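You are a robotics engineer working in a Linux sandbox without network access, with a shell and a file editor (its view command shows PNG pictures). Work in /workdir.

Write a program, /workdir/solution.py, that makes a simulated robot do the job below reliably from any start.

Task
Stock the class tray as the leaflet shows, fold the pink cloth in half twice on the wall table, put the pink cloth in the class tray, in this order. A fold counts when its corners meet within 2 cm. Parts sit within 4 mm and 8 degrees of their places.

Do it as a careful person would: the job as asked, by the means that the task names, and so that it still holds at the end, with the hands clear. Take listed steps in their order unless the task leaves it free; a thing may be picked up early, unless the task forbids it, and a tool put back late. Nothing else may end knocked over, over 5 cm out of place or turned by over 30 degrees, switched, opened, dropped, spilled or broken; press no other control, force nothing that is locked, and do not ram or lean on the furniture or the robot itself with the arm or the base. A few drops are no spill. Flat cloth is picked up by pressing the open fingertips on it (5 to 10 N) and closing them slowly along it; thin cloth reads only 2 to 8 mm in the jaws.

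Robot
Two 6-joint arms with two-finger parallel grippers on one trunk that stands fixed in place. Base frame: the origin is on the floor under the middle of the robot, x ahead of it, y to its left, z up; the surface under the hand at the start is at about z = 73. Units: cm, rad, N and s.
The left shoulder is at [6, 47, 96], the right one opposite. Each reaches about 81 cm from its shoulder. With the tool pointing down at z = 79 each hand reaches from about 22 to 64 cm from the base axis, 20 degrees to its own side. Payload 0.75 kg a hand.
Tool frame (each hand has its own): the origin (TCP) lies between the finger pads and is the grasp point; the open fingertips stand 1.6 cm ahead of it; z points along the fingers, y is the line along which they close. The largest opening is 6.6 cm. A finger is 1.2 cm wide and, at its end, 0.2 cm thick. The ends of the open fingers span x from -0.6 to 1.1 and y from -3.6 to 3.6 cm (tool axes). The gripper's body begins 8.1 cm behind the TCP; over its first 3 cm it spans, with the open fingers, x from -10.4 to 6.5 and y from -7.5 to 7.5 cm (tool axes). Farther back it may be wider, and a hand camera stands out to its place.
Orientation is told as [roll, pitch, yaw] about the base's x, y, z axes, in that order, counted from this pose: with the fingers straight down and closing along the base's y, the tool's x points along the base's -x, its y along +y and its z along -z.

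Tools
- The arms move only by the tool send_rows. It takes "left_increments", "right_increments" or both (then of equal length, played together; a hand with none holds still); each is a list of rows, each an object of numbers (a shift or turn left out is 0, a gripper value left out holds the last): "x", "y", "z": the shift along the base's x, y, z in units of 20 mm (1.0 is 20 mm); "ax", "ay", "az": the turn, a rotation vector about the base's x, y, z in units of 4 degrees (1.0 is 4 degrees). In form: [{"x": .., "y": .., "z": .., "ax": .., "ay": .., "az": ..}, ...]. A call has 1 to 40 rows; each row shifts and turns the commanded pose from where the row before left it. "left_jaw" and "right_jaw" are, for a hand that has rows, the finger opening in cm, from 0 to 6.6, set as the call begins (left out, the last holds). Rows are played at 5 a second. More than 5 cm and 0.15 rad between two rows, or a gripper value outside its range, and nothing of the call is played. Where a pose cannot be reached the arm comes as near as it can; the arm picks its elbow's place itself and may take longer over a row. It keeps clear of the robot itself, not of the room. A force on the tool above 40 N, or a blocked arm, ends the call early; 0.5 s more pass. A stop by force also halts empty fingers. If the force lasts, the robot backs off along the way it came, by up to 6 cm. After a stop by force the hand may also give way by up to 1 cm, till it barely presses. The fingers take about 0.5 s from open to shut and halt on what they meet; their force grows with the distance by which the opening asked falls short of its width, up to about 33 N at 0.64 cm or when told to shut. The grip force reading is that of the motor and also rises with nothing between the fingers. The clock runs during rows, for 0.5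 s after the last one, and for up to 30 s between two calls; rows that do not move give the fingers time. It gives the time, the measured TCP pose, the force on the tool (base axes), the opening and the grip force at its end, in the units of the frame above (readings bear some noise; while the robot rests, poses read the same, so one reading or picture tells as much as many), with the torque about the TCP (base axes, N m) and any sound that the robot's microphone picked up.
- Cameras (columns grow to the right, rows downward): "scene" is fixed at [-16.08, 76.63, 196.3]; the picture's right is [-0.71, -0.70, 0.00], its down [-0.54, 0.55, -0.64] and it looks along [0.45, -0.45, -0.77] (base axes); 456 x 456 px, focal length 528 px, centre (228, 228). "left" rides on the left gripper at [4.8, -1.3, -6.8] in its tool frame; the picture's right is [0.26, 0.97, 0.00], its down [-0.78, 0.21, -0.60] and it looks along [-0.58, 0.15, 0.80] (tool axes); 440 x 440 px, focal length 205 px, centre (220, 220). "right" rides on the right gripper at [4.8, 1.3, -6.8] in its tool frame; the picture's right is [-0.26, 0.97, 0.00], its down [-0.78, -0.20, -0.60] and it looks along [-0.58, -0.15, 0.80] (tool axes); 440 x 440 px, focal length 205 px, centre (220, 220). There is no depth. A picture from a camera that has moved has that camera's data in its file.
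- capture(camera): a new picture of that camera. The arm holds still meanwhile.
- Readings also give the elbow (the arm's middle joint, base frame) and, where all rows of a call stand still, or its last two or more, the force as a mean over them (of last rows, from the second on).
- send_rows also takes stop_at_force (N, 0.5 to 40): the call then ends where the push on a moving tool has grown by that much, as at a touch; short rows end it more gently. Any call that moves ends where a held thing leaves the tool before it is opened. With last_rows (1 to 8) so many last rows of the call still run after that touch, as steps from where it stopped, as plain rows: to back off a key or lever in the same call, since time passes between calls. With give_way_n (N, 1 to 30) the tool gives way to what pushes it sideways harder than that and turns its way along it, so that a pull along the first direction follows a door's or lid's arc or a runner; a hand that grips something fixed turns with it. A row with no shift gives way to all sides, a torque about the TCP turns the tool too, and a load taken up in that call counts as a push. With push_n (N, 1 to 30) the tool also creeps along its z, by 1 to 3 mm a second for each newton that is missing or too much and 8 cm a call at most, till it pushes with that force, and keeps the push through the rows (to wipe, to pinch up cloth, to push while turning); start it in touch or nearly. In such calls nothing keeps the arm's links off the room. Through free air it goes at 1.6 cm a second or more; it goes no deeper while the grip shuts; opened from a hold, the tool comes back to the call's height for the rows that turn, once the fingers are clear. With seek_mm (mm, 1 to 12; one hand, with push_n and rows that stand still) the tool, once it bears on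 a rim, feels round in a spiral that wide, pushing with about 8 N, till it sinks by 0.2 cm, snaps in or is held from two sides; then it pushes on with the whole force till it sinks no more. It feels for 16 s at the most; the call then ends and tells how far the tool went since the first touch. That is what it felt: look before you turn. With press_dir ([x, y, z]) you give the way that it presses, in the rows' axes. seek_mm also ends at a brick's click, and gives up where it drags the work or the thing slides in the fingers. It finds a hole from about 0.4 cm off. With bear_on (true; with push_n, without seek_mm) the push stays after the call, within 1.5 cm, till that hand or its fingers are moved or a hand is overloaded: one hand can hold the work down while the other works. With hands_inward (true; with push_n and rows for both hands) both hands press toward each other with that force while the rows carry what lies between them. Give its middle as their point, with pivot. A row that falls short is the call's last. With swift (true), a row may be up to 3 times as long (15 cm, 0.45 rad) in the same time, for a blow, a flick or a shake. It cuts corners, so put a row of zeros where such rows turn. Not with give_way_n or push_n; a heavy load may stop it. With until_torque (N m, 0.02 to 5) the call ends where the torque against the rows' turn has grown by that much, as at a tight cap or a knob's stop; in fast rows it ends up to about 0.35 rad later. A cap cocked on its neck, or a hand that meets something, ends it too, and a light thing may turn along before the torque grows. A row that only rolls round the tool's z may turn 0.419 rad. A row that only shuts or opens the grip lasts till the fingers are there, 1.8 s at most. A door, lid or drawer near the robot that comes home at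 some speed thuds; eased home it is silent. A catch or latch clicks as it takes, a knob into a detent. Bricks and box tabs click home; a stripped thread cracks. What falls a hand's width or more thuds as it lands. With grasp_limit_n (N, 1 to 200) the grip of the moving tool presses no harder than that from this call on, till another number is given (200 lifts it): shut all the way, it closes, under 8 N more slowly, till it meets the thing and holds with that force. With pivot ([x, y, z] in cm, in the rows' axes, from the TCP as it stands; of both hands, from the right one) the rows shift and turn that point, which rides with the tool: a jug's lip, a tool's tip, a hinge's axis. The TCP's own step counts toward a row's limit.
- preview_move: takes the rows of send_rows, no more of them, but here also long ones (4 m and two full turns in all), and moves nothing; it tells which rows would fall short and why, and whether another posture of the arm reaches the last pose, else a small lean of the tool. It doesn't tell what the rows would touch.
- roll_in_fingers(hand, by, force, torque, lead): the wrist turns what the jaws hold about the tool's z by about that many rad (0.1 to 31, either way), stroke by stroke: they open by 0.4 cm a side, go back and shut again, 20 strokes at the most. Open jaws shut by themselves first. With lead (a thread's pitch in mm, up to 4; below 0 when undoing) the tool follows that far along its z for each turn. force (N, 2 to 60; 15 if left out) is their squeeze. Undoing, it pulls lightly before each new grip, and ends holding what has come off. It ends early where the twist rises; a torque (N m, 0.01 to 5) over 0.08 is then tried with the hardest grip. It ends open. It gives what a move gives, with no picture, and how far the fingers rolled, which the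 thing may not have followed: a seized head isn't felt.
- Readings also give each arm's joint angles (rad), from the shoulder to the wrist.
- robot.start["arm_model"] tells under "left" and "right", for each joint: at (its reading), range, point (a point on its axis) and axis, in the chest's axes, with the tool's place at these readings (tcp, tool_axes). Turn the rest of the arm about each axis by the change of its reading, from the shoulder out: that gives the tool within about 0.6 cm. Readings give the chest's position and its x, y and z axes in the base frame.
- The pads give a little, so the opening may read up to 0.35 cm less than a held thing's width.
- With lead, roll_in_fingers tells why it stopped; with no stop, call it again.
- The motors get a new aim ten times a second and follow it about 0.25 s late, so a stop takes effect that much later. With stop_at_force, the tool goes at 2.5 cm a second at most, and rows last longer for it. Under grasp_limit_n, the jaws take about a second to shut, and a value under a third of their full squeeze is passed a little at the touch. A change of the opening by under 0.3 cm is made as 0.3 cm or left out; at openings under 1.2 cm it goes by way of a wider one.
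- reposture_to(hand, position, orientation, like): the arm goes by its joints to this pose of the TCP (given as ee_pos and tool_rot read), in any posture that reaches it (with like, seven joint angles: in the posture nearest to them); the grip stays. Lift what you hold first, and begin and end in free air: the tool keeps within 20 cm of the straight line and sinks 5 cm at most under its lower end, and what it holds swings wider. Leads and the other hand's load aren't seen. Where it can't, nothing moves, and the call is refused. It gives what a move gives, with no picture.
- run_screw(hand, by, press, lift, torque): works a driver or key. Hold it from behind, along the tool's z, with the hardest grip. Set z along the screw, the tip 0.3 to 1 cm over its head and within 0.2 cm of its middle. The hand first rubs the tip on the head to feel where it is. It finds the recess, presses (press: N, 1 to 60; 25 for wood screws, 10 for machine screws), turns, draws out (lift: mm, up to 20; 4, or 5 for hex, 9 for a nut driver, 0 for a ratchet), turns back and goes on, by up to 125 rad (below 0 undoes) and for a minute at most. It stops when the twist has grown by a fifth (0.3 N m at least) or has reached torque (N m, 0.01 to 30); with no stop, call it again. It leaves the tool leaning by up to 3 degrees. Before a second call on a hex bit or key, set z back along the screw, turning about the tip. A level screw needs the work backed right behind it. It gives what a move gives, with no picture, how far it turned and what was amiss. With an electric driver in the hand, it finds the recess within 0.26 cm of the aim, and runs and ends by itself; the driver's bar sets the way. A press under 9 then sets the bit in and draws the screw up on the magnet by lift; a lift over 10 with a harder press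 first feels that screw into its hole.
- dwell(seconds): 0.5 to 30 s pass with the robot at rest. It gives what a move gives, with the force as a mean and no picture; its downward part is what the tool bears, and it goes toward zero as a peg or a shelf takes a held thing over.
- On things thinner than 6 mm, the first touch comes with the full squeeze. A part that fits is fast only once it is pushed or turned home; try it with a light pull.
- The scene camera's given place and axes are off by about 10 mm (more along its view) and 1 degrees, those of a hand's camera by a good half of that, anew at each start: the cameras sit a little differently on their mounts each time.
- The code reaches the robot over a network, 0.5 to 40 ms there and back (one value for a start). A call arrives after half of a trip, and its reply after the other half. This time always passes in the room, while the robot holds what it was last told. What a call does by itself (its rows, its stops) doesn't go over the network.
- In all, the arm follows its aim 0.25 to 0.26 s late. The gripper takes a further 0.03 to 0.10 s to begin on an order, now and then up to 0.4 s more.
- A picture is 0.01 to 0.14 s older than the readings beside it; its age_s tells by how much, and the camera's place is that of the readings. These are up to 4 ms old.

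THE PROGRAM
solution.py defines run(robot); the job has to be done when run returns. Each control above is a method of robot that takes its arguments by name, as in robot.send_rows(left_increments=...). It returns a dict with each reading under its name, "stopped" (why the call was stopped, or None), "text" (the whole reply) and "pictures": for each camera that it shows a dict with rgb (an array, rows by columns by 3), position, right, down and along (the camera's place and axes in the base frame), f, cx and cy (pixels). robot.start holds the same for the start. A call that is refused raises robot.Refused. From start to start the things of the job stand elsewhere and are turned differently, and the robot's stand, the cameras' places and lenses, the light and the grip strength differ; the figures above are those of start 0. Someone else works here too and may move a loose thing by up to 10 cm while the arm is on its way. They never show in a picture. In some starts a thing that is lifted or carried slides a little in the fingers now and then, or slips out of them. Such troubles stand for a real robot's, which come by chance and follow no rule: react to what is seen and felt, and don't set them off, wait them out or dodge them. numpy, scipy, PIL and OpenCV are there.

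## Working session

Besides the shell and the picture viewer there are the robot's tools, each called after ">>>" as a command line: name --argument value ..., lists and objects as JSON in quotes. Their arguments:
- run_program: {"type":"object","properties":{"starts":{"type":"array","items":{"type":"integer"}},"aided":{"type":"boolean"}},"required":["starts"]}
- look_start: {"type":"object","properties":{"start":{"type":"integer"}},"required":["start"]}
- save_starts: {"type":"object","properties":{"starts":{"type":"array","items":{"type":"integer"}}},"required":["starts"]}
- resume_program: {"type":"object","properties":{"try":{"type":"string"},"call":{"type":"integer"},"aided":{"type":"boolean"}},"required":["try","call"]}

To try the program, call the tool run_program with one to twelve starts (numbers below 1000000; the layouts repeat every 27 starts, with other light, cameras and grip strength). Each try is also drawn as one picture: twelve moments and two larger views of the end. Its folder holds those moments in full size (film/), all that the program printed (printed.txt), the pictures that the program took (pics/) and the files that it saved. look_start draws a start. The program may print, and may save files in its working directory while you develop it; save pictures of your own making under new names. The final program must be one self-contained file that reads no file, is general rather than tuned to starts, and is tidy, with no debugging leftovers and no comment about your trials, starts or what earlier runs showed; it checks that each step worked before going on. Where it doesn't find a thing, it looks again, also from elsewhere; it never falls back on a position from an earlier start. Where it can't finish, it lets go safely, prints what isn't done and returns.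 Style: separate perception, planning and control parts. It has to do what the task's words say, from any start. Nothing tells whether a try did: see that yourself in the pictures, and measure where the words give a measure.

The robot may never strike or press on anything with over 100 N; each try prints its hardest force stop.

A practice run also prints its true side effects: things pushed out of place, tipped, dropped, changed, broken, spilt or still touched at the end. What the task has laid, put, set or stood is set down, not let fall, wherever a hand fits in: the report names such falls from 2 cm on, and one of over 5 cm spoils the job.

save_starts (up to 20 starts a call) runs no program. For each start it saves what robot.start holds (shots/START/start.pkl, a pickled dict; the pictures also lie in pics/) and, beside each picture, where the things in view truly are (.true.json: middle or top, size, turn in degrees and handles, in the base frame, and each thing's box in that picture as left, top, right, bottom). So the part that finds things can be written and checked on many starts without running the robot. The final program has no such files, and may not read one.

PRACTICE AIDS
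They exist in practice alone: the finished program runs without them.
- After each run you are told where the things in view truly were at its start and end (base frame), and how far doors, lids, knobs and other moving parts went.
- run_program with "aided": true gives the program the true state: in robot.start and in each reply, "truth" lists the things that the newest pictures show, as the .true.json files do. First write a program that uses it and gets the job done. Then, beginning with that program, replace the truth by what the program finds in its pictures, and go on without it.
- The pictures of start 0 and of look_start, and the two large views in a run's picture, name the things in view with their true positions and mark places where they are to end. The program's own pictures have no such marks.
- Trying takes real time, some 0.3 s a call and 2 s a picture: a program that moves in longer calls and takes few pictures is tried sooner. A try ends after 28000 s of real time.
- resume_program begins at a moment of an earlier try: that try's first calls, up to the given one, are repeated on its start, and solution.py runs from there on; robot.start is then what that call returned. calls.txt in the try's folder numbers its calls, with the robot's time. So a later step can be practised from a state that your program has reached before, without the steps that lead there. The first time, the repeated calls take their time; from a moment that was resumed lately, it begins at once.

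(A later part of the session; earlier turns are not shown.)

```bash
cd /workdir && cat src/a_head.py && cat src/p_job.py
```

```text
"""Stock the class tray as the leaflet shows, fold the pink cloth twice and lay it in the tray.

Units are cm and rad in the robot's base frame. The file has five parts: geometry, perception,
planning, control and the job itself.
"""
from collections import namedtuple
from contextlib import suppress
from copy import copy
from dataclasses import dataclass, field, replace
from functools import lru_cache
from itertools import product
from math import acos, atan2, ceil, cos, degrees, hypot, pi, radians, sin

import cv2
import numpy as np
from numpy.linalg import norm
from scipy.ndimage import map_coordinates
from scipy.optimize import least_squares, linear_sum_assignment
from scipy.spatial.transform import Rotation

TABLE_Z = 73.0
UP = np.array([0.0, 0.0, 1.0])
PAD = np.array([0.29, 0.0, 0.9])  # the middle of the finger pads in the tool's frame
TIP = np.array([0.29, 0.0, 1.6])  # the point between the fingertips


class Trouble(Exception):
    """A step did not work."""


# ======================================================================================
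# Geometry
# ======================================================================================

def rot(vector):
    return cv2.Rodrigues(np.asarray(vector, float))[0]


def rot_vector(matrix):
    return Rotation.from_matrix(matrix).as_rotvec()


def rot_y(angle):
    return np.array([[cos(angle), 0, sin(angle)], [0, 1, 0], [-sin(angle), 0, cos(angle)]])


def rot_z(angle):
    return np.array([[cos(angle), -sin(angle), 0], [sin(angle), cos(angle), 0], [0, 0, 1]])


def unit(vectors):
    return vectors / np.maximum(norm(vectors, axis=-1, keepdims=True), 1e-9)


def wrap(angle):
    return (angle + pi) % (2 * pi) - pi


def heading(angle):
    return np.array([cos(angle), sin(angle), 0.0])


def bearing(vector):
    return atan2(vector[1], vector[0])


def angle_between(a, b):
    return acos(np.clip(unit(a) @ unit(b), -1, 1))


class Pose:
    """A place p with axes R (columns). `a @ b` chains poses, `a(points)` maps points."""

    def __init__(self, p, R=np.eye(3)):
        self.p, self.R = np.array(p, float), np.array(R, float)

    def __matmul__(self, other):
        return Pose(self(other.p), self.R @ other.R)

    def __call__(self, points):
        return np.asarray(points, float) @ self.R.T + self.p

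    def local(self, points):
        return (np.asarray(points, float) - self.p) @ self.R

    def inverse(self):
        return Pose(-self.p @ self.R, self.R.T)

    def shifted(self, shift):
        return Pose(self.p + shift, self.R)

    def turned(self, vector, about=None):
        about = self.p if about is None else about
        turn = rot(vector)
        return Pose(about + turn @ (self.p - about), turn @ self.R)

    def toward(self, other, share):
        turn = rot(rot_vector(other.R @ self.R.T) * share)
        return Pose(self.p + (other.p - self.p) * share, turn @ self.R)

    def gap(self, other):
        return norm(other.p - self.p), norm(rot_vector(other.R @ self.R.T))


def tool_axes(azimuth, lean=0.0, roll=0.0):
    """Fingers down, leaning outward by `lean` toward `azimuth` and rolled about themselves."""
    return rot_z(azimuth) @ rot_y(pi - lean) @ rot_z(-roll)


class Kinematics:
    """One arm: waist, shoulder, elbow and a three-joint wrist."""

    UPPER_ARM, FOREARM, HAND = (5.955, 30.0), 30.0, 19.97
    LOW = np.array([-3.0, -1.78, 0.06, -3.0, -1.8, -3.0])
    HIGH = np.array([3.0, 1.2, 3.07, 3.0, 2.16, 3.0])

    def __init__(self, side):
        self.sign = 1 if side == "right" else -1
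        self.shoulder = np.array([6.0, -47.0 * self.sign, 96.0])

    def joints(self, q):
        """The elbow, the wrist and the tool's pose."""
        upper = rot_z(self.sign * q[0]) @ rot_y(q[1])
        lower = upper @ rot_y(q[2])
        hand = lower @ rot_z(self.sign * q[3]) @ rot_y(q[4]) @ rot_z(self.sign * q[5])
        elbow = self.shoulder + upper @ [self.UPPER_ARM[0], 0, self.UPPER_ARM[1]]
        wrist = elbow + lower[:, 2] * self.FOREARM
        return elbow, wrist, Pose(wrist + hand[:, 2] * self.HAND, hand)

    def forward(self, q):
        return self.joints(q)[2]

    def wrist_range(self, pose):
        return norm(pose.p - self.HAND * pose.R[:, 2] - self.shoulder)

    def inverse(self, pose, near=None):
        """The elbow-up joint angles of a pose; beyond reach, those of the stretched arm."""
        w = pose.p - self.HAND * pose.R[:, 2] - self.shoulder
        upper, bend = hypot(*self.UPPER_ARM), atan2(*self.UPPER_ARM)
        span = np.clip(norm(w), 5.0, upper + self.FOREARM - 1e-3)
        inner = acos((upper ** 2 + span ** 2 - self.FOREARM ** 2) / (2 * upper * span))
        q1 = atan2(hypot(w[0], w[1]), w[2]) - inner - bend
        q2 = acos((span ** 2 - upper ** 2 - self.FOREARM ** 2) / (2 * upper * self.FOREARM)) + bend
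        m = (rot_z(bearing(w)) @ rot_y(q1 + q2)).T @ pose.R
        q3, q4, q5 = atan2(m[1, 2], m[0, 2]), acos(np.clip(m[2, 2], -1, 1)), atan2(m[2, 1], -m[2, 0])
        signs = np.array([self.sign, 1, 1, self.sign, 1, self.sign])
        both = signs * wrap(np.array([[bearing(w), q1, q2, q3, q4, q5],
                                      [bearing(w), q1, q2, q3 + pi, -q4, q5 + pi]]))
        if near is None:
            return both[0]
        return both[np.argmin(norm(both - near, axis=1))]

    def nudge(self, q, point, target, joints):
        """Small turns of three joints that bring a point of the tool to a target; if these can't, the first three."""
        here, turns = self.forward(q)(point), np.zeros(6)
        levers = np.array([(self.forward(q + 1e-4 * joint)(point) - here) / 1e-4 for joint in np.eye(6)])
        if np.linalg.svd(levers[joints])[1][-1] < 6:
            joints = [0, 1, 2]
        for _ in range(2):
            turns[joints] += np.linalg.lstsq(levers[joints].T, target - self.forward(q + turns)(point), rcond=0.03)[0]
        return turns

    def reaches(self, pose, spare=1.0):
        q = self.inverse(pose)
        within = (q > self.LOW).all() and (q < self.HIGH).all()
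        return within and self.wrist_range(pose) < hypot(*self.UPPER_ARM) + self.FOREARM - spare

    def weight_torques(self, q):
        """Rough torques (N m) of the arm's own weight about the shoulder and the elbow."""
        elbow, wrist, tool = self.joints(q)
        out = heading(self.sign * q[0])
        masses = ((0.7 * elbow + 0.3 * self.shoulder, 0.8), (0.35 * elbow + 0.65 * wrist, 0.73),
                  (0.55 * wrist + 0.45 * tool.p, 0.72))
        return np.array([sum(0.0981 * m * (p - joint) @ out for p, m in masses[first:])
                         for first, joint in enumerate((self.shoulder, elbow))])


class Box:
    def __init__(self, pose, low, high):
        self.pose = Pose(pose((np.array(low) + high) / 2), pose.R)
        self.half = (np.array(high) - low) / 2
        self.centre, self.size = self.pose.p, norm(self.half)

    def distance(self, points):
        beyond = abs(self.pose.local(points)) - self.half
        return norm(np.maximum(beyond, 0), axis=-1) + np.minimum(beyond.max(-1), 0)


class Cylinder:
    def __init__(self, base, axis, radius, low, high, bore=-9.0):
        self.centre, self.axis, self.half = base + axis * (low + high) / 2, axis, (high - low) / 2
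        self.radius, self.bore, self.size = radius, bore, hypot(radius, self.half)

    def distance(self, points):
        offsets = points - self.centre
        along = offsets @ self.axis
        off_axis = np.sqrt(np.maximum((offsets ** 2).sum(-1) - along ** 2, 0))
        side, end = np.maximum(off_axis - self.radius, self.bore - off_axis), abs(along) - self.half
        return np.hypot(np.maximum(side, 0), np.maximum(end, 0)) + np.minimum(np.maximum(side, end), 0)


def circle(count):
    angles = np.arange(count) * 2 * pi / count
    return np.c_[np.cos(angles), np.sin(angles), np.zeros(count)]


def across(axis):
    """Two directions square to the axis and to each other."""
    first = unit(np.cross(axis, [1, 0, 0] if abs(axis[0]) < 0.7 else [0, 1, 0]))
    return np.array([first, np.cross(axis, first)])


def inset(points, corners):
    """How far points lie inside the anticlockwise corners."""
    inward = np.cross(UP, unit(np.roll(corners, -1, 0) - corners))
    return ((points[:, None] - corners) * inward).sum(2).min(1)


# ======================================================================================
# The job: getting to know the room
# ======================================================================================

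# Looks for the left hand: x, y, z, then turn from the radial direction, lean and roll in degrees.
CLOTH_LOOKS = [(32, 14, 100, 0, 0, 20), (36, 4, 102, 0, 10, 55), (42, -2, 100, 0, 25, 20), (45, 0, 96, 35, 25, -35),
               (40, 8, 90, -30, 10, 70), (38, 12, 90, 0, -10, -20), (28, 20, 88, 0, 25, 0)]
PART_LOOKS = [(35, 30, 95, 15, -15, 0), (35, 48, 95, -17, -15, 0), (44, 54, 94, -25, -20, 0), (44, 39, 94, -3, -20, 0),
              (44, 24, 94, 16, -20, 0), (54, 24, 94, 10, -5, 0), (54, 39, 94, -5, -5, 0), (54, 54, 94, -23, -5, 0),
              (60, 50, 92, -18, 10, 0), (60, 34, 92, -2, 10, 0)]
TRAY_LOOKS = [(36, 32, 100, 0, 0, 15), (48, 32, 98, 0, -10, 25)]
PARKING = (36, 42, 98, 0, 0, 0)


def look_pose(arm, x, y, z, turn, lean, roll):
    """A pose given for the left hand; the right one takes its mirror image."""
    side = -arm.kinematics.sign
    place = np.array([x, side * y, z])
    azimuth = bearing(place - arm.kinematics.shoulder) + side * radians(turn)
    return Pose(place, tool_axes(azimuth, radians(lean), side * radians(roll)))


class Station:
    """The two arms and what they know of the room."""

    def __init__(self, robot):
        self.robot = robot
        self.left, self.right = self.arms = Arm(robot, "left"), Arm(robot, "right")
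        self.left.other, self.right.other = self.right, self.left
        self.room = None

    def travel(self, arm, goal, load=None, jaw=None):
        """Go through free air to above the goal, once the other hand is out of the way."""
        other = arm.other
        if norm(other.pose.p - goal.p) < 33 and other.pose.p[1] * other.kinematics.sign > -25:
            self.park(other)
        self.go(arm, goal, load, jaw)

    def go(self, arm, goal, load=None, jaw=None):
        if jaw is not None and raised(arm.pose).p[2] > arm.pose.p[2] + 0.5:
            arm.move(raised(arm.pose))
        if arm.q[WRIST] < 0.08:
            self.unfold_wrist(arm)
        route = plan_route(arm.kinematics, self.room, arm.pose, goal, load) if self.room else [goal]
        if not arm.move(*route, step=3.5 if load else 4.5, jaw=jaw):
            raise Trouble(f"the {arm.side} hand was stopped on its way")
        if norm(arm.pose.p - route[-1].p) > 2.0:
            say('  SHORT', arm.side, arm.pose.p - route[-1].p, arm.q)  #D
            arm.move(route[-1])
        arm.renew_aim()

    @staticmethod
    def unfold_wrist(arm):
        """Bend the wrist back to its usual side, high above the table."""
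        q = arm.kinematics.inverse(arm.pose.shifted(8 * UP))
        arm.move(arm.pose.shifted(8 * UP))
        say('  UNFOLD', arm.side, arm.q)  #D
        arm.jump(arm.kinematics.forward(np.r_[q[:3], 0.0, 0.6, 0.0]))

    def park(self, arm):
        self.travel(arm, look_pose(arm, *PARKING))

    def release(self, arm, opening):
        arm.jaws(opening, 3)
        arm.load = None
        arm.move(raised(arm.pose), step=2.0)

    def let_go(self):
        """Empty both hands and lift them clear; a part that is still held is first lowered onto what is below it."""
        for arm in self.arms:
            if arm.load and arm.width > 1.0:
                drop = distances(self.room.floors(), arm.load.moved(arm.pose).hull()).min()
                arm.move(arm.pose.shifted(-max(drop - 0.3, 0) * UP), step=1.0, stop_at_force=20)
            if arm.width < 6.0 or raised(arm.pose).p[2] > arm.pose.p[2] + 0.5:
                self.release(arm, min(arm.width + 2.0, 6.6))

    def looks(self, arm, places, load=None):
        views = []
        for place in places:
            self.travel(arm, look_pose(arm, *place), load, None if load else 6.6)
            view = arm.look()
            views.append(view.without([load.moved(view.tool)]) if load else view)
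        return views

    def calibrate(self, arm):
        """Find the hand camera's mount and the arm's joint offsets; gives the views and the cloth's corners."""
        shots = []
        for place in CLOTH_LOOKS:
            self.travel(arm, look_pose(arm, *place), jaw=6.6)
            shots.append((arm.picture(), arm.read, arm.q))
        self.park(arm)
        camera = arm.camera
        camera.find_mount([shot[0] for shot in shots], [shot[1] for shot in shots], arm.width)
        camera.gains = table_gains([camera.view(picture, q, arm.offsets, arm.width) for picture, _, q in shots])
        views = [camera.view(picture, q, arm.offsets, arm.width) for picture, _, q in shots]
        arm.offsets, corners, _ = find_offsets(camera, views)
        return views, corners

    def get_to_know_room(self):
        for arm in self.arms:
            arm.jump(look_pose(arm, *PARKING))
        views, corners = map(list, zip(*[self.calibrate(arm) for arm in self.arms]))
        corners[1] = min((np.roll(corners[1], k, 0) for k in range(4)), key=lambda c: norm(c - corners[0]))
        turns = waist_offsets([arm.kinematics.shoulder for arm in self.arms], corners)
        for arm, turn, own in zip(self.arms, turns, views):
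            arm.offsets[0] = turn * arm.kinematics.sign
            for view in own:
                arm.camera.place(view, arm.offsets)
        cloth_views = views[0] + views[1]
        part_views = self.looks(self.left, PART_LOOKS) + views[0]
        low, high = find_table(part_views)
        self.room = room = Room(low, high, find_board(part_views, low, high), find_leaflet(cloth_views + part_views[:7], low, high))
        self.look_for_tray()
        self.note_cloth(cloth_views)
        self.search(leaflet_parts(), part_views, low + [0, 55, 0], high)

    def note_cloth(self, views):
        """Note where the open cloth lies; false if its four edges are not seen."""
        corners = find_cloth(views)
        say('  cloth', corners[:, :2].ravel(), tcloth())  #D
        if np.isnan(corners).any():
            return False
        self.room.cloth, self.room.spots = corners, flat_spots(views, corners)
        return True

    def look_for_cloth(self):
        views = []
        for places in (CLOTH_LOOKS[:2], CLOTH_LOOKS[2:5]):
            for arm in self.arms[::-1]:
                views += self.looks(arm, places)
            if self.note_cloth(views):
                return
        raise Trouble("the cloth is not lying open on the table")

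    def search(self, parts, views, low, high):
        low, high = np.maximum(low, self.room.low) - 1, np.minimum(high, self.room.high) + 1
        floors = (TABLE_Z, TABLE_Z + BOARD_TOP)
        maps = {kind: likely_places(views, kind, low, high, floors) for kind in {part.kind for part in parts}}
        for part in parts:
            found = find_part(part, maps[part.kind], views)
            if found:
                self.room.parts[part.colour] = found

    def look_for(self, part, near):
        """Search round the place where a part was last, then all over the table."""
        room = self.room
        points = [room.low + [x, y, 0] for y in (85, 60, 40, 15) for x in (12, 34)]
        if near is not None:
            points = [near] + sorted(points, key=lambda point: norm(point - near))
        for point in points:
            arm, views = min(self.arms, key=lambda arm: norm(arm.kinematics.shoulder - point)), []
            for pose in looks_round(arm.kinematics, room, point):
                self.travel(arm, pose, jaw=6.6)
                views.append(arm.look())
                dbg(arm, 'search', None)  #D
            if views:
                self.search([part], views, point - 17, point + 17)
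            say('  searched', part, point, room.parts.get(part.colour) and room.parts[part.colour].centre)  #D
            if part.colour in room.parts:
                return
        raise Trouble(f"the {part} is nowhere to be seen")

    def look_for_tray(self, load=None):
        views = self.looks(self.right, TRAY_LOOKS, load)
        tray = find_tray(views, self.room.stocked, self.room.low, self.room.high)
        if tray is None:
            raise Trouble("the tray is nowhere to be seen")
        self.room.tray = tray
```

```bash
cd /workdir && cat src/c_cloth.py && cat exp/dbg.py && cat exp/s2.py && cat exp/p2.py && cat t32.py && cat md.py
```

```text
# ======================================================================================
# Perception: the cloth, and the arms' joint offsets from its edges
# ======================================================================================

CLOTH_Z = TABLE_Z + 0.12


def cloth_mask(view, least=1500):
    red, blue = chroma(view.rgb)
    pink = (red > 0.28) & (red < 1.15) & (blue > 0.02) & (blue < red * 0.85) & (view.rgb[..., 0] > 55)
    mask = cv2.morphologyEx(pink.astype(np.uint8), cv2.MORPH_OPEN, np.ones((3, 3)))
    _, labels, stats, _ = cv2.connectedComponentsWithStats(mask)
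    return (mask & (stats[:, cv2.CC_STAT_AREA] >= least)[labels]).astype(np.uint8)


def cloth_outline(view):
    """Pixels on the cloth's outline, with the outward normals."""
    pixels, normals = [np.zeros((0, 2))], [np.zeros((0, 2))]
    for contour in cv2.findContours(cloth_mask(view), cv2.RETR_EXTERNAL, cv2.CHAIN_APPROX_NONE)[0]:
        line = contour[:, 0].astype(float)
        along = unit(np.roll(line, -5, 0) - np.roll(line, 5, 0))
        pixels.append(line[::4])
        normals.append((along[:, ::-1] * [-1, 1])[::4])
    pixels, normals = np.vstack(pixels), np.vstack(normals)
    seen = view.sees(pixels) & view.sees(pixels + 4 * normals)
    pixels, normals = pixels[seen], normals[seen]
    if not len(pixels):
        return pixels, normals
    profiles = view.profiles(pixels, normals, 3)
    offsets, strength = peaks(rises(profiles[..., 1] - profiles[..., 0]))
    clean = (strength > 5) & (profiles[:, -1].mean(1) > 0.4 * profiles[:, 0].mean(1))
    return (pixels + normals * offsets[:, None])[clean], normals[clean]


def table_gains(views):
    """Colour gains that make the table top round the cloth neutral."""
    colours = []
    for view in views:
        pixels, normals = cloth_outline(view)
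        colours.append(view.sample(pixels + 5 * normals))
    colours = np.vstack(colours)
    return 1 / np.median(colours / colours.mean(1, keepdims=True), 0)


def find_offsets(camera, views):
    """The joint offsets that make the open cloth's four edges agree in all views, and its corners."""
    outlines = [cloth_outline(view) for view in views]
    points = [view.on_level(pixels, CLOTH_Z) for view, (pixels, _) in zip(views, outlines)]
    tangents = [unit(view.on_level(pixels + normals[:, ::-1] * [-1, 1], CLOTH_Z) - p)
                for view, (pixels, normals), p in zip(views, outlines, points)]
    facing = np.concatenate([np.arctan2(t[:, 0], -t[:, 1]) for t in tangents])
    if len(facing) < 200:
        raise Trouble("the cloth is not in sight")
    yaw = np.angle(np.exp(4j * facing).sum()) / 4
    sides = np.round((facing - yaw) / (pi / 2)).astype(int) % 4
    usable = np.cos(4 * (facing - yaw)) > 0.3
    if min(np.bincount(sides[usable], minlength=4)) < 10:
        raise Trouble("an edge of the cloth is not in sight")
    points = np.vstack(points)
    middle = np.median(points, 0)
    ranges = np.concatenate([norm(v.on_level(o[0], CLOTH_Z) - v.camera.p, axis=1) for v, o in zip(views, outlines)])
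    angles = yaw + np.arange(4) * pi / 2
    spans = [np.median((points[usable & (sides == k)] - middle) @ heading(angles[k])) for k in range(4)]

    def misses(x):
        for view in views:
            camera.place(view, x[:6])
        flat = np.vstack([view.on_level(pixels, CLOTH_Z) for view, (pixels, _) in zip(views, outlines)]) - middle
        across = flat[:, 0] * np.cos(x[6:10])[sides] + flat[:, 1] * np.sin(x[6:10])[sides] - x[10:][sides]
        return (across * views[0].f / ranges)[usable]

    x = np.r_[np.zeros(6), angles, spans]
    stiffness = np.r_[200, 60, 60, 60, 60, 20, np.full(4, 1.0), np.full(4, 0.01)]
    start = x.copy()
    for scale in (12, 6, 3, 1.5, 0.8, 0.8):
        now = misses(x)
        slopes = np.stack([(misses(x + 1e-4 * e) - now) / 1e-4 for e in np.eye(14)], 1)
        x += robust_step(slopes, -now, np.ones(len(now)), scale, stiffness, start - x)
    spread = np.median(abs(misses(x)))
    lines = np.c_[np.cos(x[6:10]), np.sin(x[6:10])]
    corners = [np.r_[np.linalg.solve(lines[[k - 1, k]], x[10:][[k - 1, k]]), 0] + middle for k in range(4)]
    return x[:6], np.array(corners), spread


def waist_offsets(shoulders, corners):
    """The turn of each arm about its waist that makes both see the cloth in the same place."""
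    swing = [np.cross(UP, c - shoulder)[:, :2].ravel() for shoulder, c in zip(shoulders, corners)]
    apart = (corners[1] - corners[0])[:, :2].ravel()
    return np.linalg.lstsq(np.c_[swing[0], -swing[1]], apart, rcond=None)[0]


def edge_points(views):
    """Points on the cloth's outline on the table, with their outward directions."""
    points, facing = [], []
    for view in views:
        pixels, normals = cloth_outline(view)
        flat = view.on_level(pixels, CLOTH_Z)
        along = unit(view.on_level(pixels + normals[:, ::-1] * [-1, 1], CLOTH_Z) - flat)
        points.append(flat)
        facing.append(np.cross(UP, along))
    return np.vstack(points), np.vstack(facing)


def find_cloth(views, middle=UP, radius=np.inf):
    """The cloth's corners, anticlockwise from the near right one; not a number where an edge is not seen."""
    points, facing = edge_points(views)
    within = norm(points - middle, axis=1) < radius
    points, facing = points[within], facing[within]
    lines = np.full((4, 3), np.nan)
    yaw = np.angle(np.exp(4j * np.arctan2(facing[:, 1], facing[:, 0])).sum()) / 4
    for k in range(4):
        normal = heading(yaw + pi + k * pi / 2)
        along, side = np.cross(UP, normal), points[facing @ normal > 0.87]
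        if len(side) >= 6:
            middle = np.median(side, 0)
            shift, slope = robust_step(np.c_[np.ones(len(side)), (side - middle) @ along], (side - middle) @ normal,
                                       np.ones(len(side)), 0.15, [0.01, 3.0], np.zeros(2))
            normal = normal - slope * along
            lines[k] = normal[0], normal[1], -normal @ middle - shift
    meetings = np.cross(lines, np.roll(lines, -1, 0))
    return np.c_[meetings[:, :2] / meetings[:, 2:], np.full(4, CLOTH_Z)]


def find_hanging_corner(view, near):
    """The leftmost point of cloth that hangs round a point, seen from the robot's side; None if there is none."""
    rays = view.rays(np.argwhere(cloth_mask(view) & view.free)[:, ::-1])
    points = view.camera.p + rays * (near[0] - view.camera.p[0]) / np.maximum(rays[:, :1], 0.02)
    points = points[(abs(points - near) < (1, 7, 7.5)).all(1) & (points[:, 2] > near[2] - 2.5)]
    return points[np.argsort(points[:, 1])[-4:]].mean(0) if len(points) > 100 else None


def cloth_size(corners):
    """Its depth and its width."""
    sides = norm(np.roll(corners, -1, 0) - corners, axis=1)
    return (sides[:2] + sides[2:]) / 2


import pickle,os,time
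np.set_printoptions(precision=2,suppress=True,linewidth=170)
OUT=open('out.txt','w');G={}
def say(*a): print(*[f'{x:.2f}' if isinstance(x,float) else x for x in a],file=OUT,flush=True)
class Rec:
    def __init__(s,robot): s.r=robot; s.start=robot.start; s.Refused=robot.Refused; s.truth=robot.start.get('truth'); s.n=0; G['r']=s; s.t=0
    def __getattr__(s,name):
        def call(**k):
            if s.n>G.get('limit',900): raise RuntimeError('call limit')
            r=getattr(s.r,name)(**k); s.n+=1
            if name=='capture': s.truth=r.get('truth')
            else:
                s.t=r.get('t',s.t)
                if r.get('stopped'): say('STOP',s.n,r['stopped'][:200])
            return r
        return call
_look=Arm.look
def look(s):
    G['v']=v=_look(s);G['im']=None;return v
Arm.look=look
def canvas():
    if G.get('im') is None: G['im']=cv2.resize(np.clip(G['v'].rgb,0,255).astype(np.uint8)[...,::-1],None,fx=2,fy=2,interpolation=cv2.INTER_CUBIC)
    return G['im']
def dots(pts,col):
    v=G['v'];u=v.project(pts);im=canvas()
    for p in u[v.sees(u)]: cv2.circle(im,tuple(np.round((p*2+.5)*4).astype(int).tolist()),5,col,-1,cv2.LINE_AA,2)
    cv2.imwrite(f"d{G['r'].n:04d}.jpg",im[::-1,::-1],[cv2.IMWRITE_JPEG_QUALITY,92])
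def truth(name): return [t for t in G['r'].truth or [] if name in t['name']]
def dbg(arm,tag,part,*more):
    v=G['v'];G['part']=part
    pickle.dump(dict(rgb=v.rgb.astype(np.float16),cam=(v.camera.p,v.camera.R),tool=(v.tool.p,v.tool.R),free=v.free,f=v.f,part=part and (part.colour,part.centre,part.axis),tag=tag,truth=G['r'].truth),open(f"v{G['r'].n:04d}.pkl",'wb'))
    if part is None: return dots(np.array([[0,0,300.]]),(0,0,0))
    dots(part_outline(part,v.camera.p)[0],(0,255,0))
    t=G['t']=min(truth(part.kind.name),key=lambda t:norm(t['centre']-part.centre),default=None)
    say(' ',G['r'].n,tag,part.centre,f'fit {part.fit:.2f}',*more,*(('t-e',t['centre']-part.centre,t['tilt']) if t else ()))
def dbgtray(arm,tray):
    dots(tray.pose(tray.edges(tray.pose.local(G['v'].camera.p),G['room'].stocked)[0]),(0,0,255))
    T=[t for t in truth('class tray') if 'centre' in t]
    if T and G.get('t'):
        P=Pose([*T[0]['centre'][:2],73],rot_z(radians(T[0]['yaw']+90)))
        say('    REL',G['part'].kind.name,P.local(G['t']['centre'])-tray.pose.local(G['part'].centre),T[0]['centre'][:2],T[0]['yaw'],f'{tray.fit:.2f}')
def desc(m):
    if m.pose is None: return 'NONE'
    z=m.pose.R[:,2];return f"cost {m.cost:.1f} lean {degrees(acos(-z[2])):.0f} az {degrees(bearing(z)):.0f} open {m.opening:.1f}"
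def run(robot):
    robot=Rec(robot);t0=time.time()
    try: go(robot)
    except Exception:
        import traceback;say(traceback.format_exc()[-700:])
    say('end',robot.n,robot.t,time.time()-t0,time.process_time())
def own():
    t=truth('cloth');return np.array(t[0]['own_corners']) if t else None
def fm(c): return ' | '.join(' '.join(f'{v:.1f}' for v in p) for p in c)+f" spread {norm(c[:,None]-c,axis=2).max():.1f}"
def tcloth(): return None if own() is None else fm(own())
def dbgcloth(tag,c):
    ok=~np.isnan(c).any(1);dots(np.vstack([edge_points([G['v']])[0],[[0,0,300.]]]),(255,0,0))
    if ok.sum()>1: dots(np.vstack([np.linspace(a,b,30) for a,b in zip(c[ok],np.roll(c[ok],1,0))]),(0,255,0))
    say(' ',G['r'].n,tag,c[:,:2].ravel(),'T',tcloth())
def dbghang(tag,plan,R,L):
    dots(np.array([plan.open_corner(R.pose)]),(0,255,0));c=own()
    say(' ',G['r'].n,tag,'' if c is None else fm(c-plan.origin),'L',L.pose(TIP)-plan.origin,L.width,'R',R.pose(TIP)-plan.origin)
def dbgside(plan,lying,hanging,expected,R):
    dbg(None,'side',None);dots(np.array([expected]),(0,255,0));dots(np.nan_to_num([lying]),(255,0,0));c=own()
    if hanging is not None: dots(np.array([hanging]),(0,255,255))
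    say(' ',G['r'].n,'side','' if c is None else fm(c-plan.origin),'lying',lying-plan.origin,'hanging',hanging is not None and hanging-plan.origin,'pred',expected-plan.origin)
def go(robot):
    no=int(os.getcwd().split('start')[-1])
    st=Station(robot);st.get_to_know_room();G['room']=r=st.room
    say('room',robot.n,r.low,r.tray and r.tray.fit,len(r.parts),np.degrees(st.left.offsets),np.degrees(st.right.offsets))
    S=Stocker(st);F=Folder(st);P=leaflet_parts()
    F.clear_front_strip()
    if no<270:
        for p in P:
            try: S.stock(p);say('DONE',p,robot.n,robot.t,tcloth())
            except Trouble as t: say('FAILED',p,t);return
    c=F.fold();say('DONE fold',robot.n)
    F.stow(c);say('DONE stow',robot.n)
    st.let_go()
def rel(c0): 
    c=own();return ' '.join(f'{v:+.1f}' for v in (c-c0)[[0,3,1,2],0])
def go(robot):
    no=int(os.getcwd().split('start')[-1])
    st=Station(robot);st.get_to_know_room();G['room']=r=st.room
    F=Folder(st)
    if no%27!=5: F.clear_front_strip()
    st.look_for_cloth();A=F.arms;force=10
    poses=plan_pinches(F.kinematics,r.cloth);c0=own()
    F.touch_down(poses,6.6,force)
    for _ in range(2): press({a:levelling_rows(a) for a in A},force)
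    A[1].look();dbg(None,'R',None);say('P',robot.n,rel(c0),[a.pose.p-p.p for a,p in zip(A,poses)]);c0=own()
    for k,w in enumerate((6.2,5.8,5.4,4.9,4.4,3.8,3.2,2.6,2.0,1.3,0.0)):
        press({a:[{}]*2 for a in A},force,jaw=w)
        if k in(1,3,5,7,9,10): A[1].look();dbg(None,'R',None);say('P',robot.n,w,rel(c0),A[0].width,A[1].width)
    play({a:[{}]*3 for a in A},0.0)
    F.lift_off(3);glide(A,[p.shifted(5*UP) for p in poses],1.0)
    end,rise=fold_line(r)
    for paths in plan_first_fold(F.kinematics,poses,F.hang,end,rise): F.lead(paths)
    A[1].look();c=own();say('P strip',(c[3]-c[0])[:2],(c[2]-c[1])[:2],A[0].width,A[1].width)
import sys,glob,re,numpy as np
np.set_printoptions(precision=1,suppress=True,linewidth=220,floatmode='fixed')
def corners(l):
    m=re.search(r'((?:-?[\d.]+ ){3}\| (?:-?[\d.]+ ){3}\| (?:-?[\d.]+ ){3}\| (?:-?[\d.]+ ){3})spread',l)
    return None if not m else np.array([list(map(float,p.split())) for p in m.group(1).split('|')])
def f(a): return '('+' '.join(f'{v:.1f}' for v in a)+')'
def sp(c): return np.linalg.norm(c[:,None]-c,axis=2).max()
if __name__=='__main__':
  for d in sorted(glob.glob(f'runs/{sys.argv[1]}_start*')):
    out=[d.split('start')[-1]];seen=set()
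    for l in open(d+'/out.txt'):
        c=corners(l);w=l.split()
        if w and w[0]=='grab': out.append('w'+','.join(re.findall(r'\]\), ([\d.]+),',l)))
        if re.search('TROUBLE|STOP|Trouble:|Error|FAILED|UNFOLD|LOST|SHORT',l): out.append('!'+l.strip()[:38])
        if w and w[0]=='spine': out.append('sw'+w[1])
        if c is None or len(w)<2: continue
        t=w[1]
        if t=='strip' and t not in seen: out.append(f'strip L{f((c[3]-c[0])[:2])} R{f(c[2]-c[1])}')
        if t=='side':
            v=[np.array(list(map(float,x.split()))) for x in re.findall(r'\[([^\]]*)\]',l)]
            out.append(f'\n    side {f(c[1])}{f(c[2])} hang{f(v[1])} pred{f(v[-1])} lyErr{f((v[0]-c[0])[:2])}')
        if t in('top','narrow','traced'): out.append(f'{t} {f(c[1])}{f(c[2])}')
        if t=='grip': out.append(f'grip {f(c[1])}{f(c[2])}\n   ')
        if t in('done','shut','in') or (t=='packet' and 'in' in seen and 'P' not in seen):
            out.append(f'{t} {f((c[1]-c[0])[:2])}{f((c[2]-c[0])[:2])}{f((c[3]-c[0])[:2])} S{sp(c):.1f}' if t!='in' else '')
            if t=='packet': seen.add('P')
        seen.add(t)
    print(' '.join(out))
import sys,glob,cv2,numpy as np
from mont import mont
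# md.py run cols size n1 n2 ...  (crop: c0 c1 c2 c3 through env)
import os
run,cols,size=sys.argv[1],int(sys.argv[2]),int(sys.argv[3]);ims=[];L=[]
crop=list(map(int,os.environ.get('CROP','0 880 0 880').split()))
for n in sys.argv[4:]:
    r=run
    if ':' in n: r,n=n.split(':')
    im=cv2.imread(f'runs/{r}/d{int(n):04d}.jpg')[crop[0]:crop[1],crop[2]:crop[3]];ims.append(cv2.resize(im,None,fx=size/im.shape[1],fy=size/im.shape[1],interpolation=cv2.INTER_AREA));L.append(n)
mont(ims,cols,'v/m.png',1,L)
```

```bash
cd /workdir && ls -la exp/ && for f in exp/p13.py exp/p14.py exp/fold7.py; do echo "== $f"; cat $f; done | head -220
```

```text
total 176
drwxr-xr-x  2 agent agent 4096 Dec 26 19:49 .
drwxr-xr-x 11 agent agent 4096 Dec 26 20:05 ..
-rw-r--r--  1 agent agent 2320 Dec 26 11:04 cl.py
-rw-r--r--  1 agent agent 2410 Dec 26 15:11 cl2.py
-rw-r--r--  1 agent agent 1852 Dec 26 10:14 collect.py
-rw-r--r--  1 agent agent  989 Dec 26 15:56 collect2.py
-rw-r--r--  1 agent agent 3547 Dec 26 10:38 common.py
-rw-r--r--  1 agent agent 3962 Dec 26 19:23 dbg.py
-rw-r--r--  1 agent agent 1886 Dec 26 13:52 f1.py
-rw-r--r--  1 agent agent 3421 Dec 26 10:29 fold1.py
-rw-r--r--  1 agent agent 5336 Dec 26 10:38 fold2.py
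-rw-r--r--  1 agent agent 3597 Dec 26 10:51 fold3.py
-rw-r--r--  1 agent agent 1146 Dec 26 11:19 fold4.py
-rw-r--r--  1 agent agent 3633 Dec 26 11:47 fold5.py
-rw-r--r--  1 agent agent 3357 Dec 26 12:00 fold6.py
-rw-r--r--  1 agent agent 3673 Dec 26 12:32 fold7.py
-rw-r--r--  1 agent agent 3405 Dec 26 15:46 h.py
-rw-r--r--  1 agent agent  748 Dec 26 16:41 j1.py
-rw-r--r--  1 agent agent  491 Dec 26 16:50 j2.py
-rw-r--r--  1 agent agent 1766 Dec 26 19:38 p1.py
-rw-r--r--  1 agent agent 2301 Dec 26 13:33 p10.py
-rw-r--r--  1 agent agent 1051 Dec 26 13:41 p11.py
-rw-r--r--  1 agent agent 3513 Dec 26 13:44 p12.py
-rw-r--r--  1 agent agent 2117 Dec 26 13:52 p13.py
-rw-r--r--  1 agent agent 2107 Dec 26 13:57 p14.py
-rw-r--r--  1 agent agent 2483 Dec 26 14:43 p15.py
-rw-r--r--  1 agent agent  802 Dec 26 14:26 p16.py
-rw-r--r--  1 agent agent  575 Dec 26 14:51 p17.py
-rw-r--r--  1 agent agent 2934 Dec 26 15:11 p18.py
-rw-r--r--  1 agent agent 2972 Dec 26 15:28 p19.py
-rw-r--r--  1 agent agent 1105 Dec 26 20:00 p2.py
-rw-r--r--  1 agent agent 3122 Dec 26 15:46 p20.py
-rw-r--r--  1 agent agent 3122 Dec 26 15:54 p20_good.py
-rw-r--r--  1 agent agent 1308 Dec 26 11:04 p3.py
-rw-r--r--  1 agent agent 3198 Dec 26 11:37 p4.py
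-rw-r--r--  1 agent agent 2022 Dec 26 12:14 p5.py
-rw-r--r--  1 agent agent 1526 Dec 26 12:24 p6.py
-rw-r--r--  1 agent agent 2736 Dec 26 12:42 p7.py
-rw-r--r--  1 agent agent 1378 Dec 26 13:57 p8.py
-rw-r--r--  1 agent agent 1148 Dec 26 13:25 p9.py
-rw-r--r--  1 agent agent  397 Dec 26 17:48 s1.py
-rw-r--r--  1 agent agent  574 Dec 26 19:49 s2.py
-rw-r--r--  1 agent agent  505 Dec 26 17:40 x1.py
== exp/p13.py
def run(robot):
    robot=Rec(robot);robot.no=no=startno(robot);say(no)
    L,R,c=calibrate(robot)
    rim=tr_(robot,'class tray','centre')['centre'][1]+11.5
    psi=radians(-10);ex=heading(psi);ey=np.cross(UP,ex)
    g=np.array([41.5,max(-9,rim+8.5),73.1]);fold1(robot,L,R,c,g+ey*12.65-ex*3.9,psi)
    page(robot,L,R,*{0:(6.6,.7),1:(5,.5),4:(6.6,.3),7:(5,.5)}.get(no,(6.6,.7)))
def fine(a,P,step=1):
    a.guess_aim();a.move(P,step=step)
def page(robot,L,R,w,tab):
    c=own(robot);ey=unit((c[0]+c[3]-c[1]-c[2])*[1,1,0]);ex=np.cross(ey,UP);psi=bearing(ex)
    end=c[1:3].mean(0);end=end+ey*((c[1:3]-end)@ey).max()
    g=end-ex*6.2+ey*(w/2+tab);g[2]=73.2
    R.jump(lookpose(R,g[0]-6,g[1]-8,90,0,25,0));R.jaws(6.6,1)
    P=holdpose(L,g,psi,ex,0);L.jump(P.shifted(UP*8));say('lean',degrees(angle_between(P.R[:,2],-UP)))
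    grab([L],[P],12,12,w)
    L.move(L.pose.shifted(UP*4),step=1);L.guess_aim();raw(robot,'right');say('4',L.width,tcloth(robot))
    side=0
    def Q(d,z,t,lean,local=TIP):
        T=rot(-ex*radians(t))@tool_axes(psi,radians(lean));return Pose(g+ey*d+ex*side+UP*(z-.2)-T@local,T)
    l0=degrees(angle_between(P.R[:,2],-UP))
    L.move(Q(2,6,10,l0*.8),Q(6,8.5,20,l0*.5),step=1);L.guess_aim();R.move(lookpose(R,g[0]-7,g[1]+6,88,-5,35,0));raw(robot,'right');say('up',L.width,tcloth(robot))
    L.move(Q(11,9,35,l0*.3),Q(15,7.5,45,10),step=1);L.guess_aim();raw(robot,'right');c=own(robot);say('over',tcloth(robot));left=(c[0]+c[3])/2;reach=(left-g)@ey-w-tab;side=(left-g)@ex-6.2
    L.move(Q(reach-2,4.5,45,5),Q(reach,2,45,5),step=1);L.guess_aim();raw(robot,'right');say('down',L.pose(TIP),tcloth(robot))
    for o,t in ((1.5,40),(3.5,25),(6.6,0)):L.move(Q(reach+o/3,1.6 if t else 1.3,t,5,[.29,o/2,1.6]),jaw=o,step=1)
    fine(L,Q(reach+2.2,1.2,0,5,[.29,3.3,1.6]));raw(robot,'right');say('open',L.pose(TIP),tcloth(robot))
    L.move(Q(reach+8.5,1.2,0,5,[.29,3.3,1.6]),step=.6);raw(robot,'right');say('half',L.pose(TIP),tcloth(robot))
    L.move(Q(reach+16,1.4,0,5,[.29,3.3,1.6]),step=.6);L.move(L.pose.shifted(UP*8));R.move(lookpose(R,g[0]-2,g[1]+12,92,0,25,0));raw(robot,'right');scene(robot,'done')
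== exp/p14.py
SRC='032'
def reachp(a,g,psi):
    for off in (0,5,10,15):
      for lean in range(0,50,3):
        P=tippose(g,tool_axes(psi-radians(off),radians(lean)))
        if a.kinematics.reaches(P,.8): say('off',off);return P
def go(robot):
    L,R=resumed(robot);no=int(os.getcwd().split('start')[-1])
    page(robot,L,R,*{0:(6.6,.7),1:(5,.5),4:(6.6,.3),7:(5,.5)}.get(no,(6.6,.7)))
def fine(a,P,step=1):
    a.guess_aim();a.move(P,step=step)
def page(robot,L,R,w,tab):
    c=own(robot);ey=unit((c[0]+c[3]-c[1]-c[2])*[1,1,0]);ex=np.cross(ey,UP);psi=bearing(ex)
    end=c[1:3].mean(0);end=end+ey*((c[1:3]-end)@ey).max()
    g=end-ex*6.2+ey*(w/2+tab);g[2]=73.2
    R.jump(lookpose(R,g[0]-6,g[1]-22,92,0,25,0));R.jaws(6.6,1)
    P=reachp(L,g,psi);L.jump(P.shifted(UP*8));say('lean',degrees(angle_between(P.R[:,2],-UP)))
    grab([L],[P],12,12,w)
    L.move(L.pose.shifted(UP*4),step=1);L.guess_aim();raw(robot,'right');say('4',L.width,tcloth(robot))
    side=0
    def Q(d,z,t,lean,local=TIP):
        T=rot(-ex*radians(t))@tool_axes(psi,radians(lean));return Pose(g+ey*d+ex*side+UP*(z-.2)-T@local,T)
    l0=degrees(angle_between(P.R[:,2],-UP))
    L.move(Q(2,6,10,l0*.8),Q(6,8.5,20,l0*.5),step=1);L.guess_aim();R.move(lookpose(R,g[0]-7,g[1]-4,90,10,30,0));raw(robot,'right');say('up',L.width,tcloth(robot))
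    L.move(Q(11,9,35,l0*.3),Q(15,7.5,45,10),step=1);L.guess_aim();raw(robot,'right');c=own(robot);say('over',tcloth(robot));left=(c[0]+c[3])/2;reach=(left-g)@ey-w-tab;side=(left-g)@ex-6.2
    L.move(Q(reach-2,4.5,45,5),Q(reach,2,45,5),step=1);L.guess_aim();raw(robot,'right');say('down',L.pose(TIP),tcloth(robot))
    for o,t in ((1.5,40),(3.5,25),(6.6,0)):L.move(Q(reach+o/3,1.6 if t else 1.3,t,5,[.29,o/2,1.6]),jaw=o,step=1)
    fine(L,Q(reach+2.2,1.2,0,5,[.29,3.3,1.6]));raw(robot,'right');say('open',L.pose(TIP),tcloth(robot))
    L.move(Q(reach+8.5,1.2,0,5,[.29,3.3,1.6]),step=.6);raw(robot,'right');say('half',L.pose(TIP),tcloth(robot))
    L.move(Q(reach+16,1.4,0,5,[.29,3.3,1.6]),step=.6);L.move(L.pose.shifted(UP*8));R.move(lookpose(R,g[0]-2,g[1]+12,92,0,25,0));raw(robot,'right');scene(robot,'done')
== exp/fold7.py
def at(p,R,local): return Pose(p-R@np.array(local),R)
def run(robot):
    robot=Rec(robot)
    try: go(robot)
    finally: save()
def hold(a,p,head,way,tilt,least=0):
    T=rot(np.cross(UP,way)*tilt);s=np.sign(heading(head)@(p-a.kinematics.shoulder))
    for lean in range(least,55,3):
        P=tippose(p,T@tool_axes(head,s*radians(lean)))
        if a.kinematics.reaches(P,1.5): return P
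    say('no pose',a.side,p);return P
def level2(arms,force):
    say(' tilt',[(round(degrees(a.pose.R[2,1]),2),a.force[2].item(),a.reply[a.side+'_torque']) for a in arms])
def go(robot):
    robot.no=no=startno(robot);say(no)
    L,R,c=calibrate(robot);arms=(L,R)
    NL,NR,FR,FL=c;yaw=bearing(FL+FR-NL-NR);ex=heading(yaw);ey=np.cross(UP,ex);w,f=6.6,8
    poses=[]
    for a,s in((L,1),(R,-1)):
        g=((NL+FL)/2 if s>0 else (NR+FR)/2)-s*ey*2.5
        P=hold(a,g,yaw-pi/2,ex,0)
        a.jump(P.shifted(UP*12));poses.append(P)
    pinch(arms,poses,w,f);length=10.85
    tt=tr_(robot,'class tray','centre');rim=tt['centre'][1]+11.5
    ex=heading(0);ey=np.cross(UP,ex);span=norm((L.pose(TIP)-R.pose(TIP))[:2])-.2
    mid=np.array([41,max(rim+2+16.6,-3),73.1]);end=[mid+ey*span/2,mid-ey*span/2];way=-ex;heads=[-pi/2,-pi/2];drag=3
    glide(arms,[a.pose.shifted(UP*(73+length+3-a.pose(TIP)[2])) for a in arms])
    A=[hold(a,e-way*(length+drag)+UP*(length+3),h,way,0) for a,e,h in zip(arms,end,heads)]
    B=[hold(a,e+UP*1.3,h,way,radians(t)) for a,e,h,t in zip(arms,end,heads,(45,0))]
    glide(arms,A);both(arms,4)
    paths=[]
    for e,Pa,Pb in zip(end,A,B):
        path=[]
        for s in np.linspace(0,1,25)[1:]:
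            q=s*(length+drag);z=np.interp(q,[0,1.5,4.5,length+drag],[length+1.5,length-1.2,length-2.8,1.3])
            path.append(tippose(e-way*(length+drag-q)+UP*z,Pa.toward(Pb,s).R))
        paths.append(path)
    move_together(arms,paths);L.jaws(2,3);L.move(L.pose.shifted(ey*4.5),step=1);L.move(L.pose.shifted(UP*10+ey*3))
    L.move(lookpose(L,30,mid[1]+22,95,-30,35,0),jaw=6.6);raw(robot,'left');say('laid',robot.n,tcloth(robot))
    turn(robot,L,R,end[1])
def turn(robot,L,R,tip):
    x,y=tip[:2];m=y+14.15
    def Q(dx,dy,z,yaw,lean=0): return tippose(np.array([x+dx,m+dy,73+z]),rot([radians(lean),0,0])@tool_axes(radians(yaw-90)))
    R.move(Q(2,-12,7,10,5),Q(4,-7,12,45,10),Q(4,-2,13,110,15),step=1.2);raw(robot,'left');say('110',tcloth(robot))
    R.move(Q(3.5,4,13,180,22),step=1.2);raw(robot,'left');raw(robot,'right');say('shown',robot.n,R.pose(TIP),tcloth(robot))
    g=R.pose(TIP)+[0,.7,-3.4];dip=radians(20)
    RL=rot([dip,0,0])@np.c_[[0,0,1.],[-1,0,0],[0,-1,0]]
    G=tippose(g,RL)
    L.jump(G.shifted(-RL[:,2]*9));L.jaws(6,1);raw(robot,'left')
    L.move(G,step=1);say('at',robot.n,L.pose(TIP)-g,L.force,np.degrees(L.q),L.reply['text'][-300:] if L.pose.gap(G)[0]>.7 else '');raw(robot,'left')
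    L.jaws(0,5);say('width',L.width,R.width,tcloth(robot))
    R.jaws(2,3);R.move(R.pose.shifted(-R.pose.R[:,2]*6),step=1.5);R.move(lookpose(R,x-6,m-8,97,0,15,-20),jaw=6.6);raw(robot,'right');c=own(robot);say('free',robot.n,tcloth(robot))
    a=(c[0]+c[3])/2
    P=lambda y,z,t,r=90:tippose(np.array([a[0]-6.7,y,73+z]),rot([radians(90-t),0,0])@rot([0,-radians(r),0])@RL)
    L.move(P(m+3,12,90,45),P(m+3,13,60),step=1.2);raw(robot,'right');c=own(robot);a=(c[0]+c[3])/2;say('up',np.degrees(L.q),tcloth(robot))
    L.move(P(a[1]-7,8,55),P(a[1]-2.2,1.7,45),step=1.2);raw(robot,'right');raw(robot,'left');say('down',tcloth(robot))
    tip=L.pose(TIP);T=L.pose.R
    for w in (1.2,2.4):L.move(at(tip,T,[0.29,w/2,1.6]),jaw=w,step=1)
    L.move(L.pose.shifted([0,3.5,0.3]),step=1);L.move(L.pose.shifted([0,3,8]));raw(robot,'right');scene(robot,'done')
```

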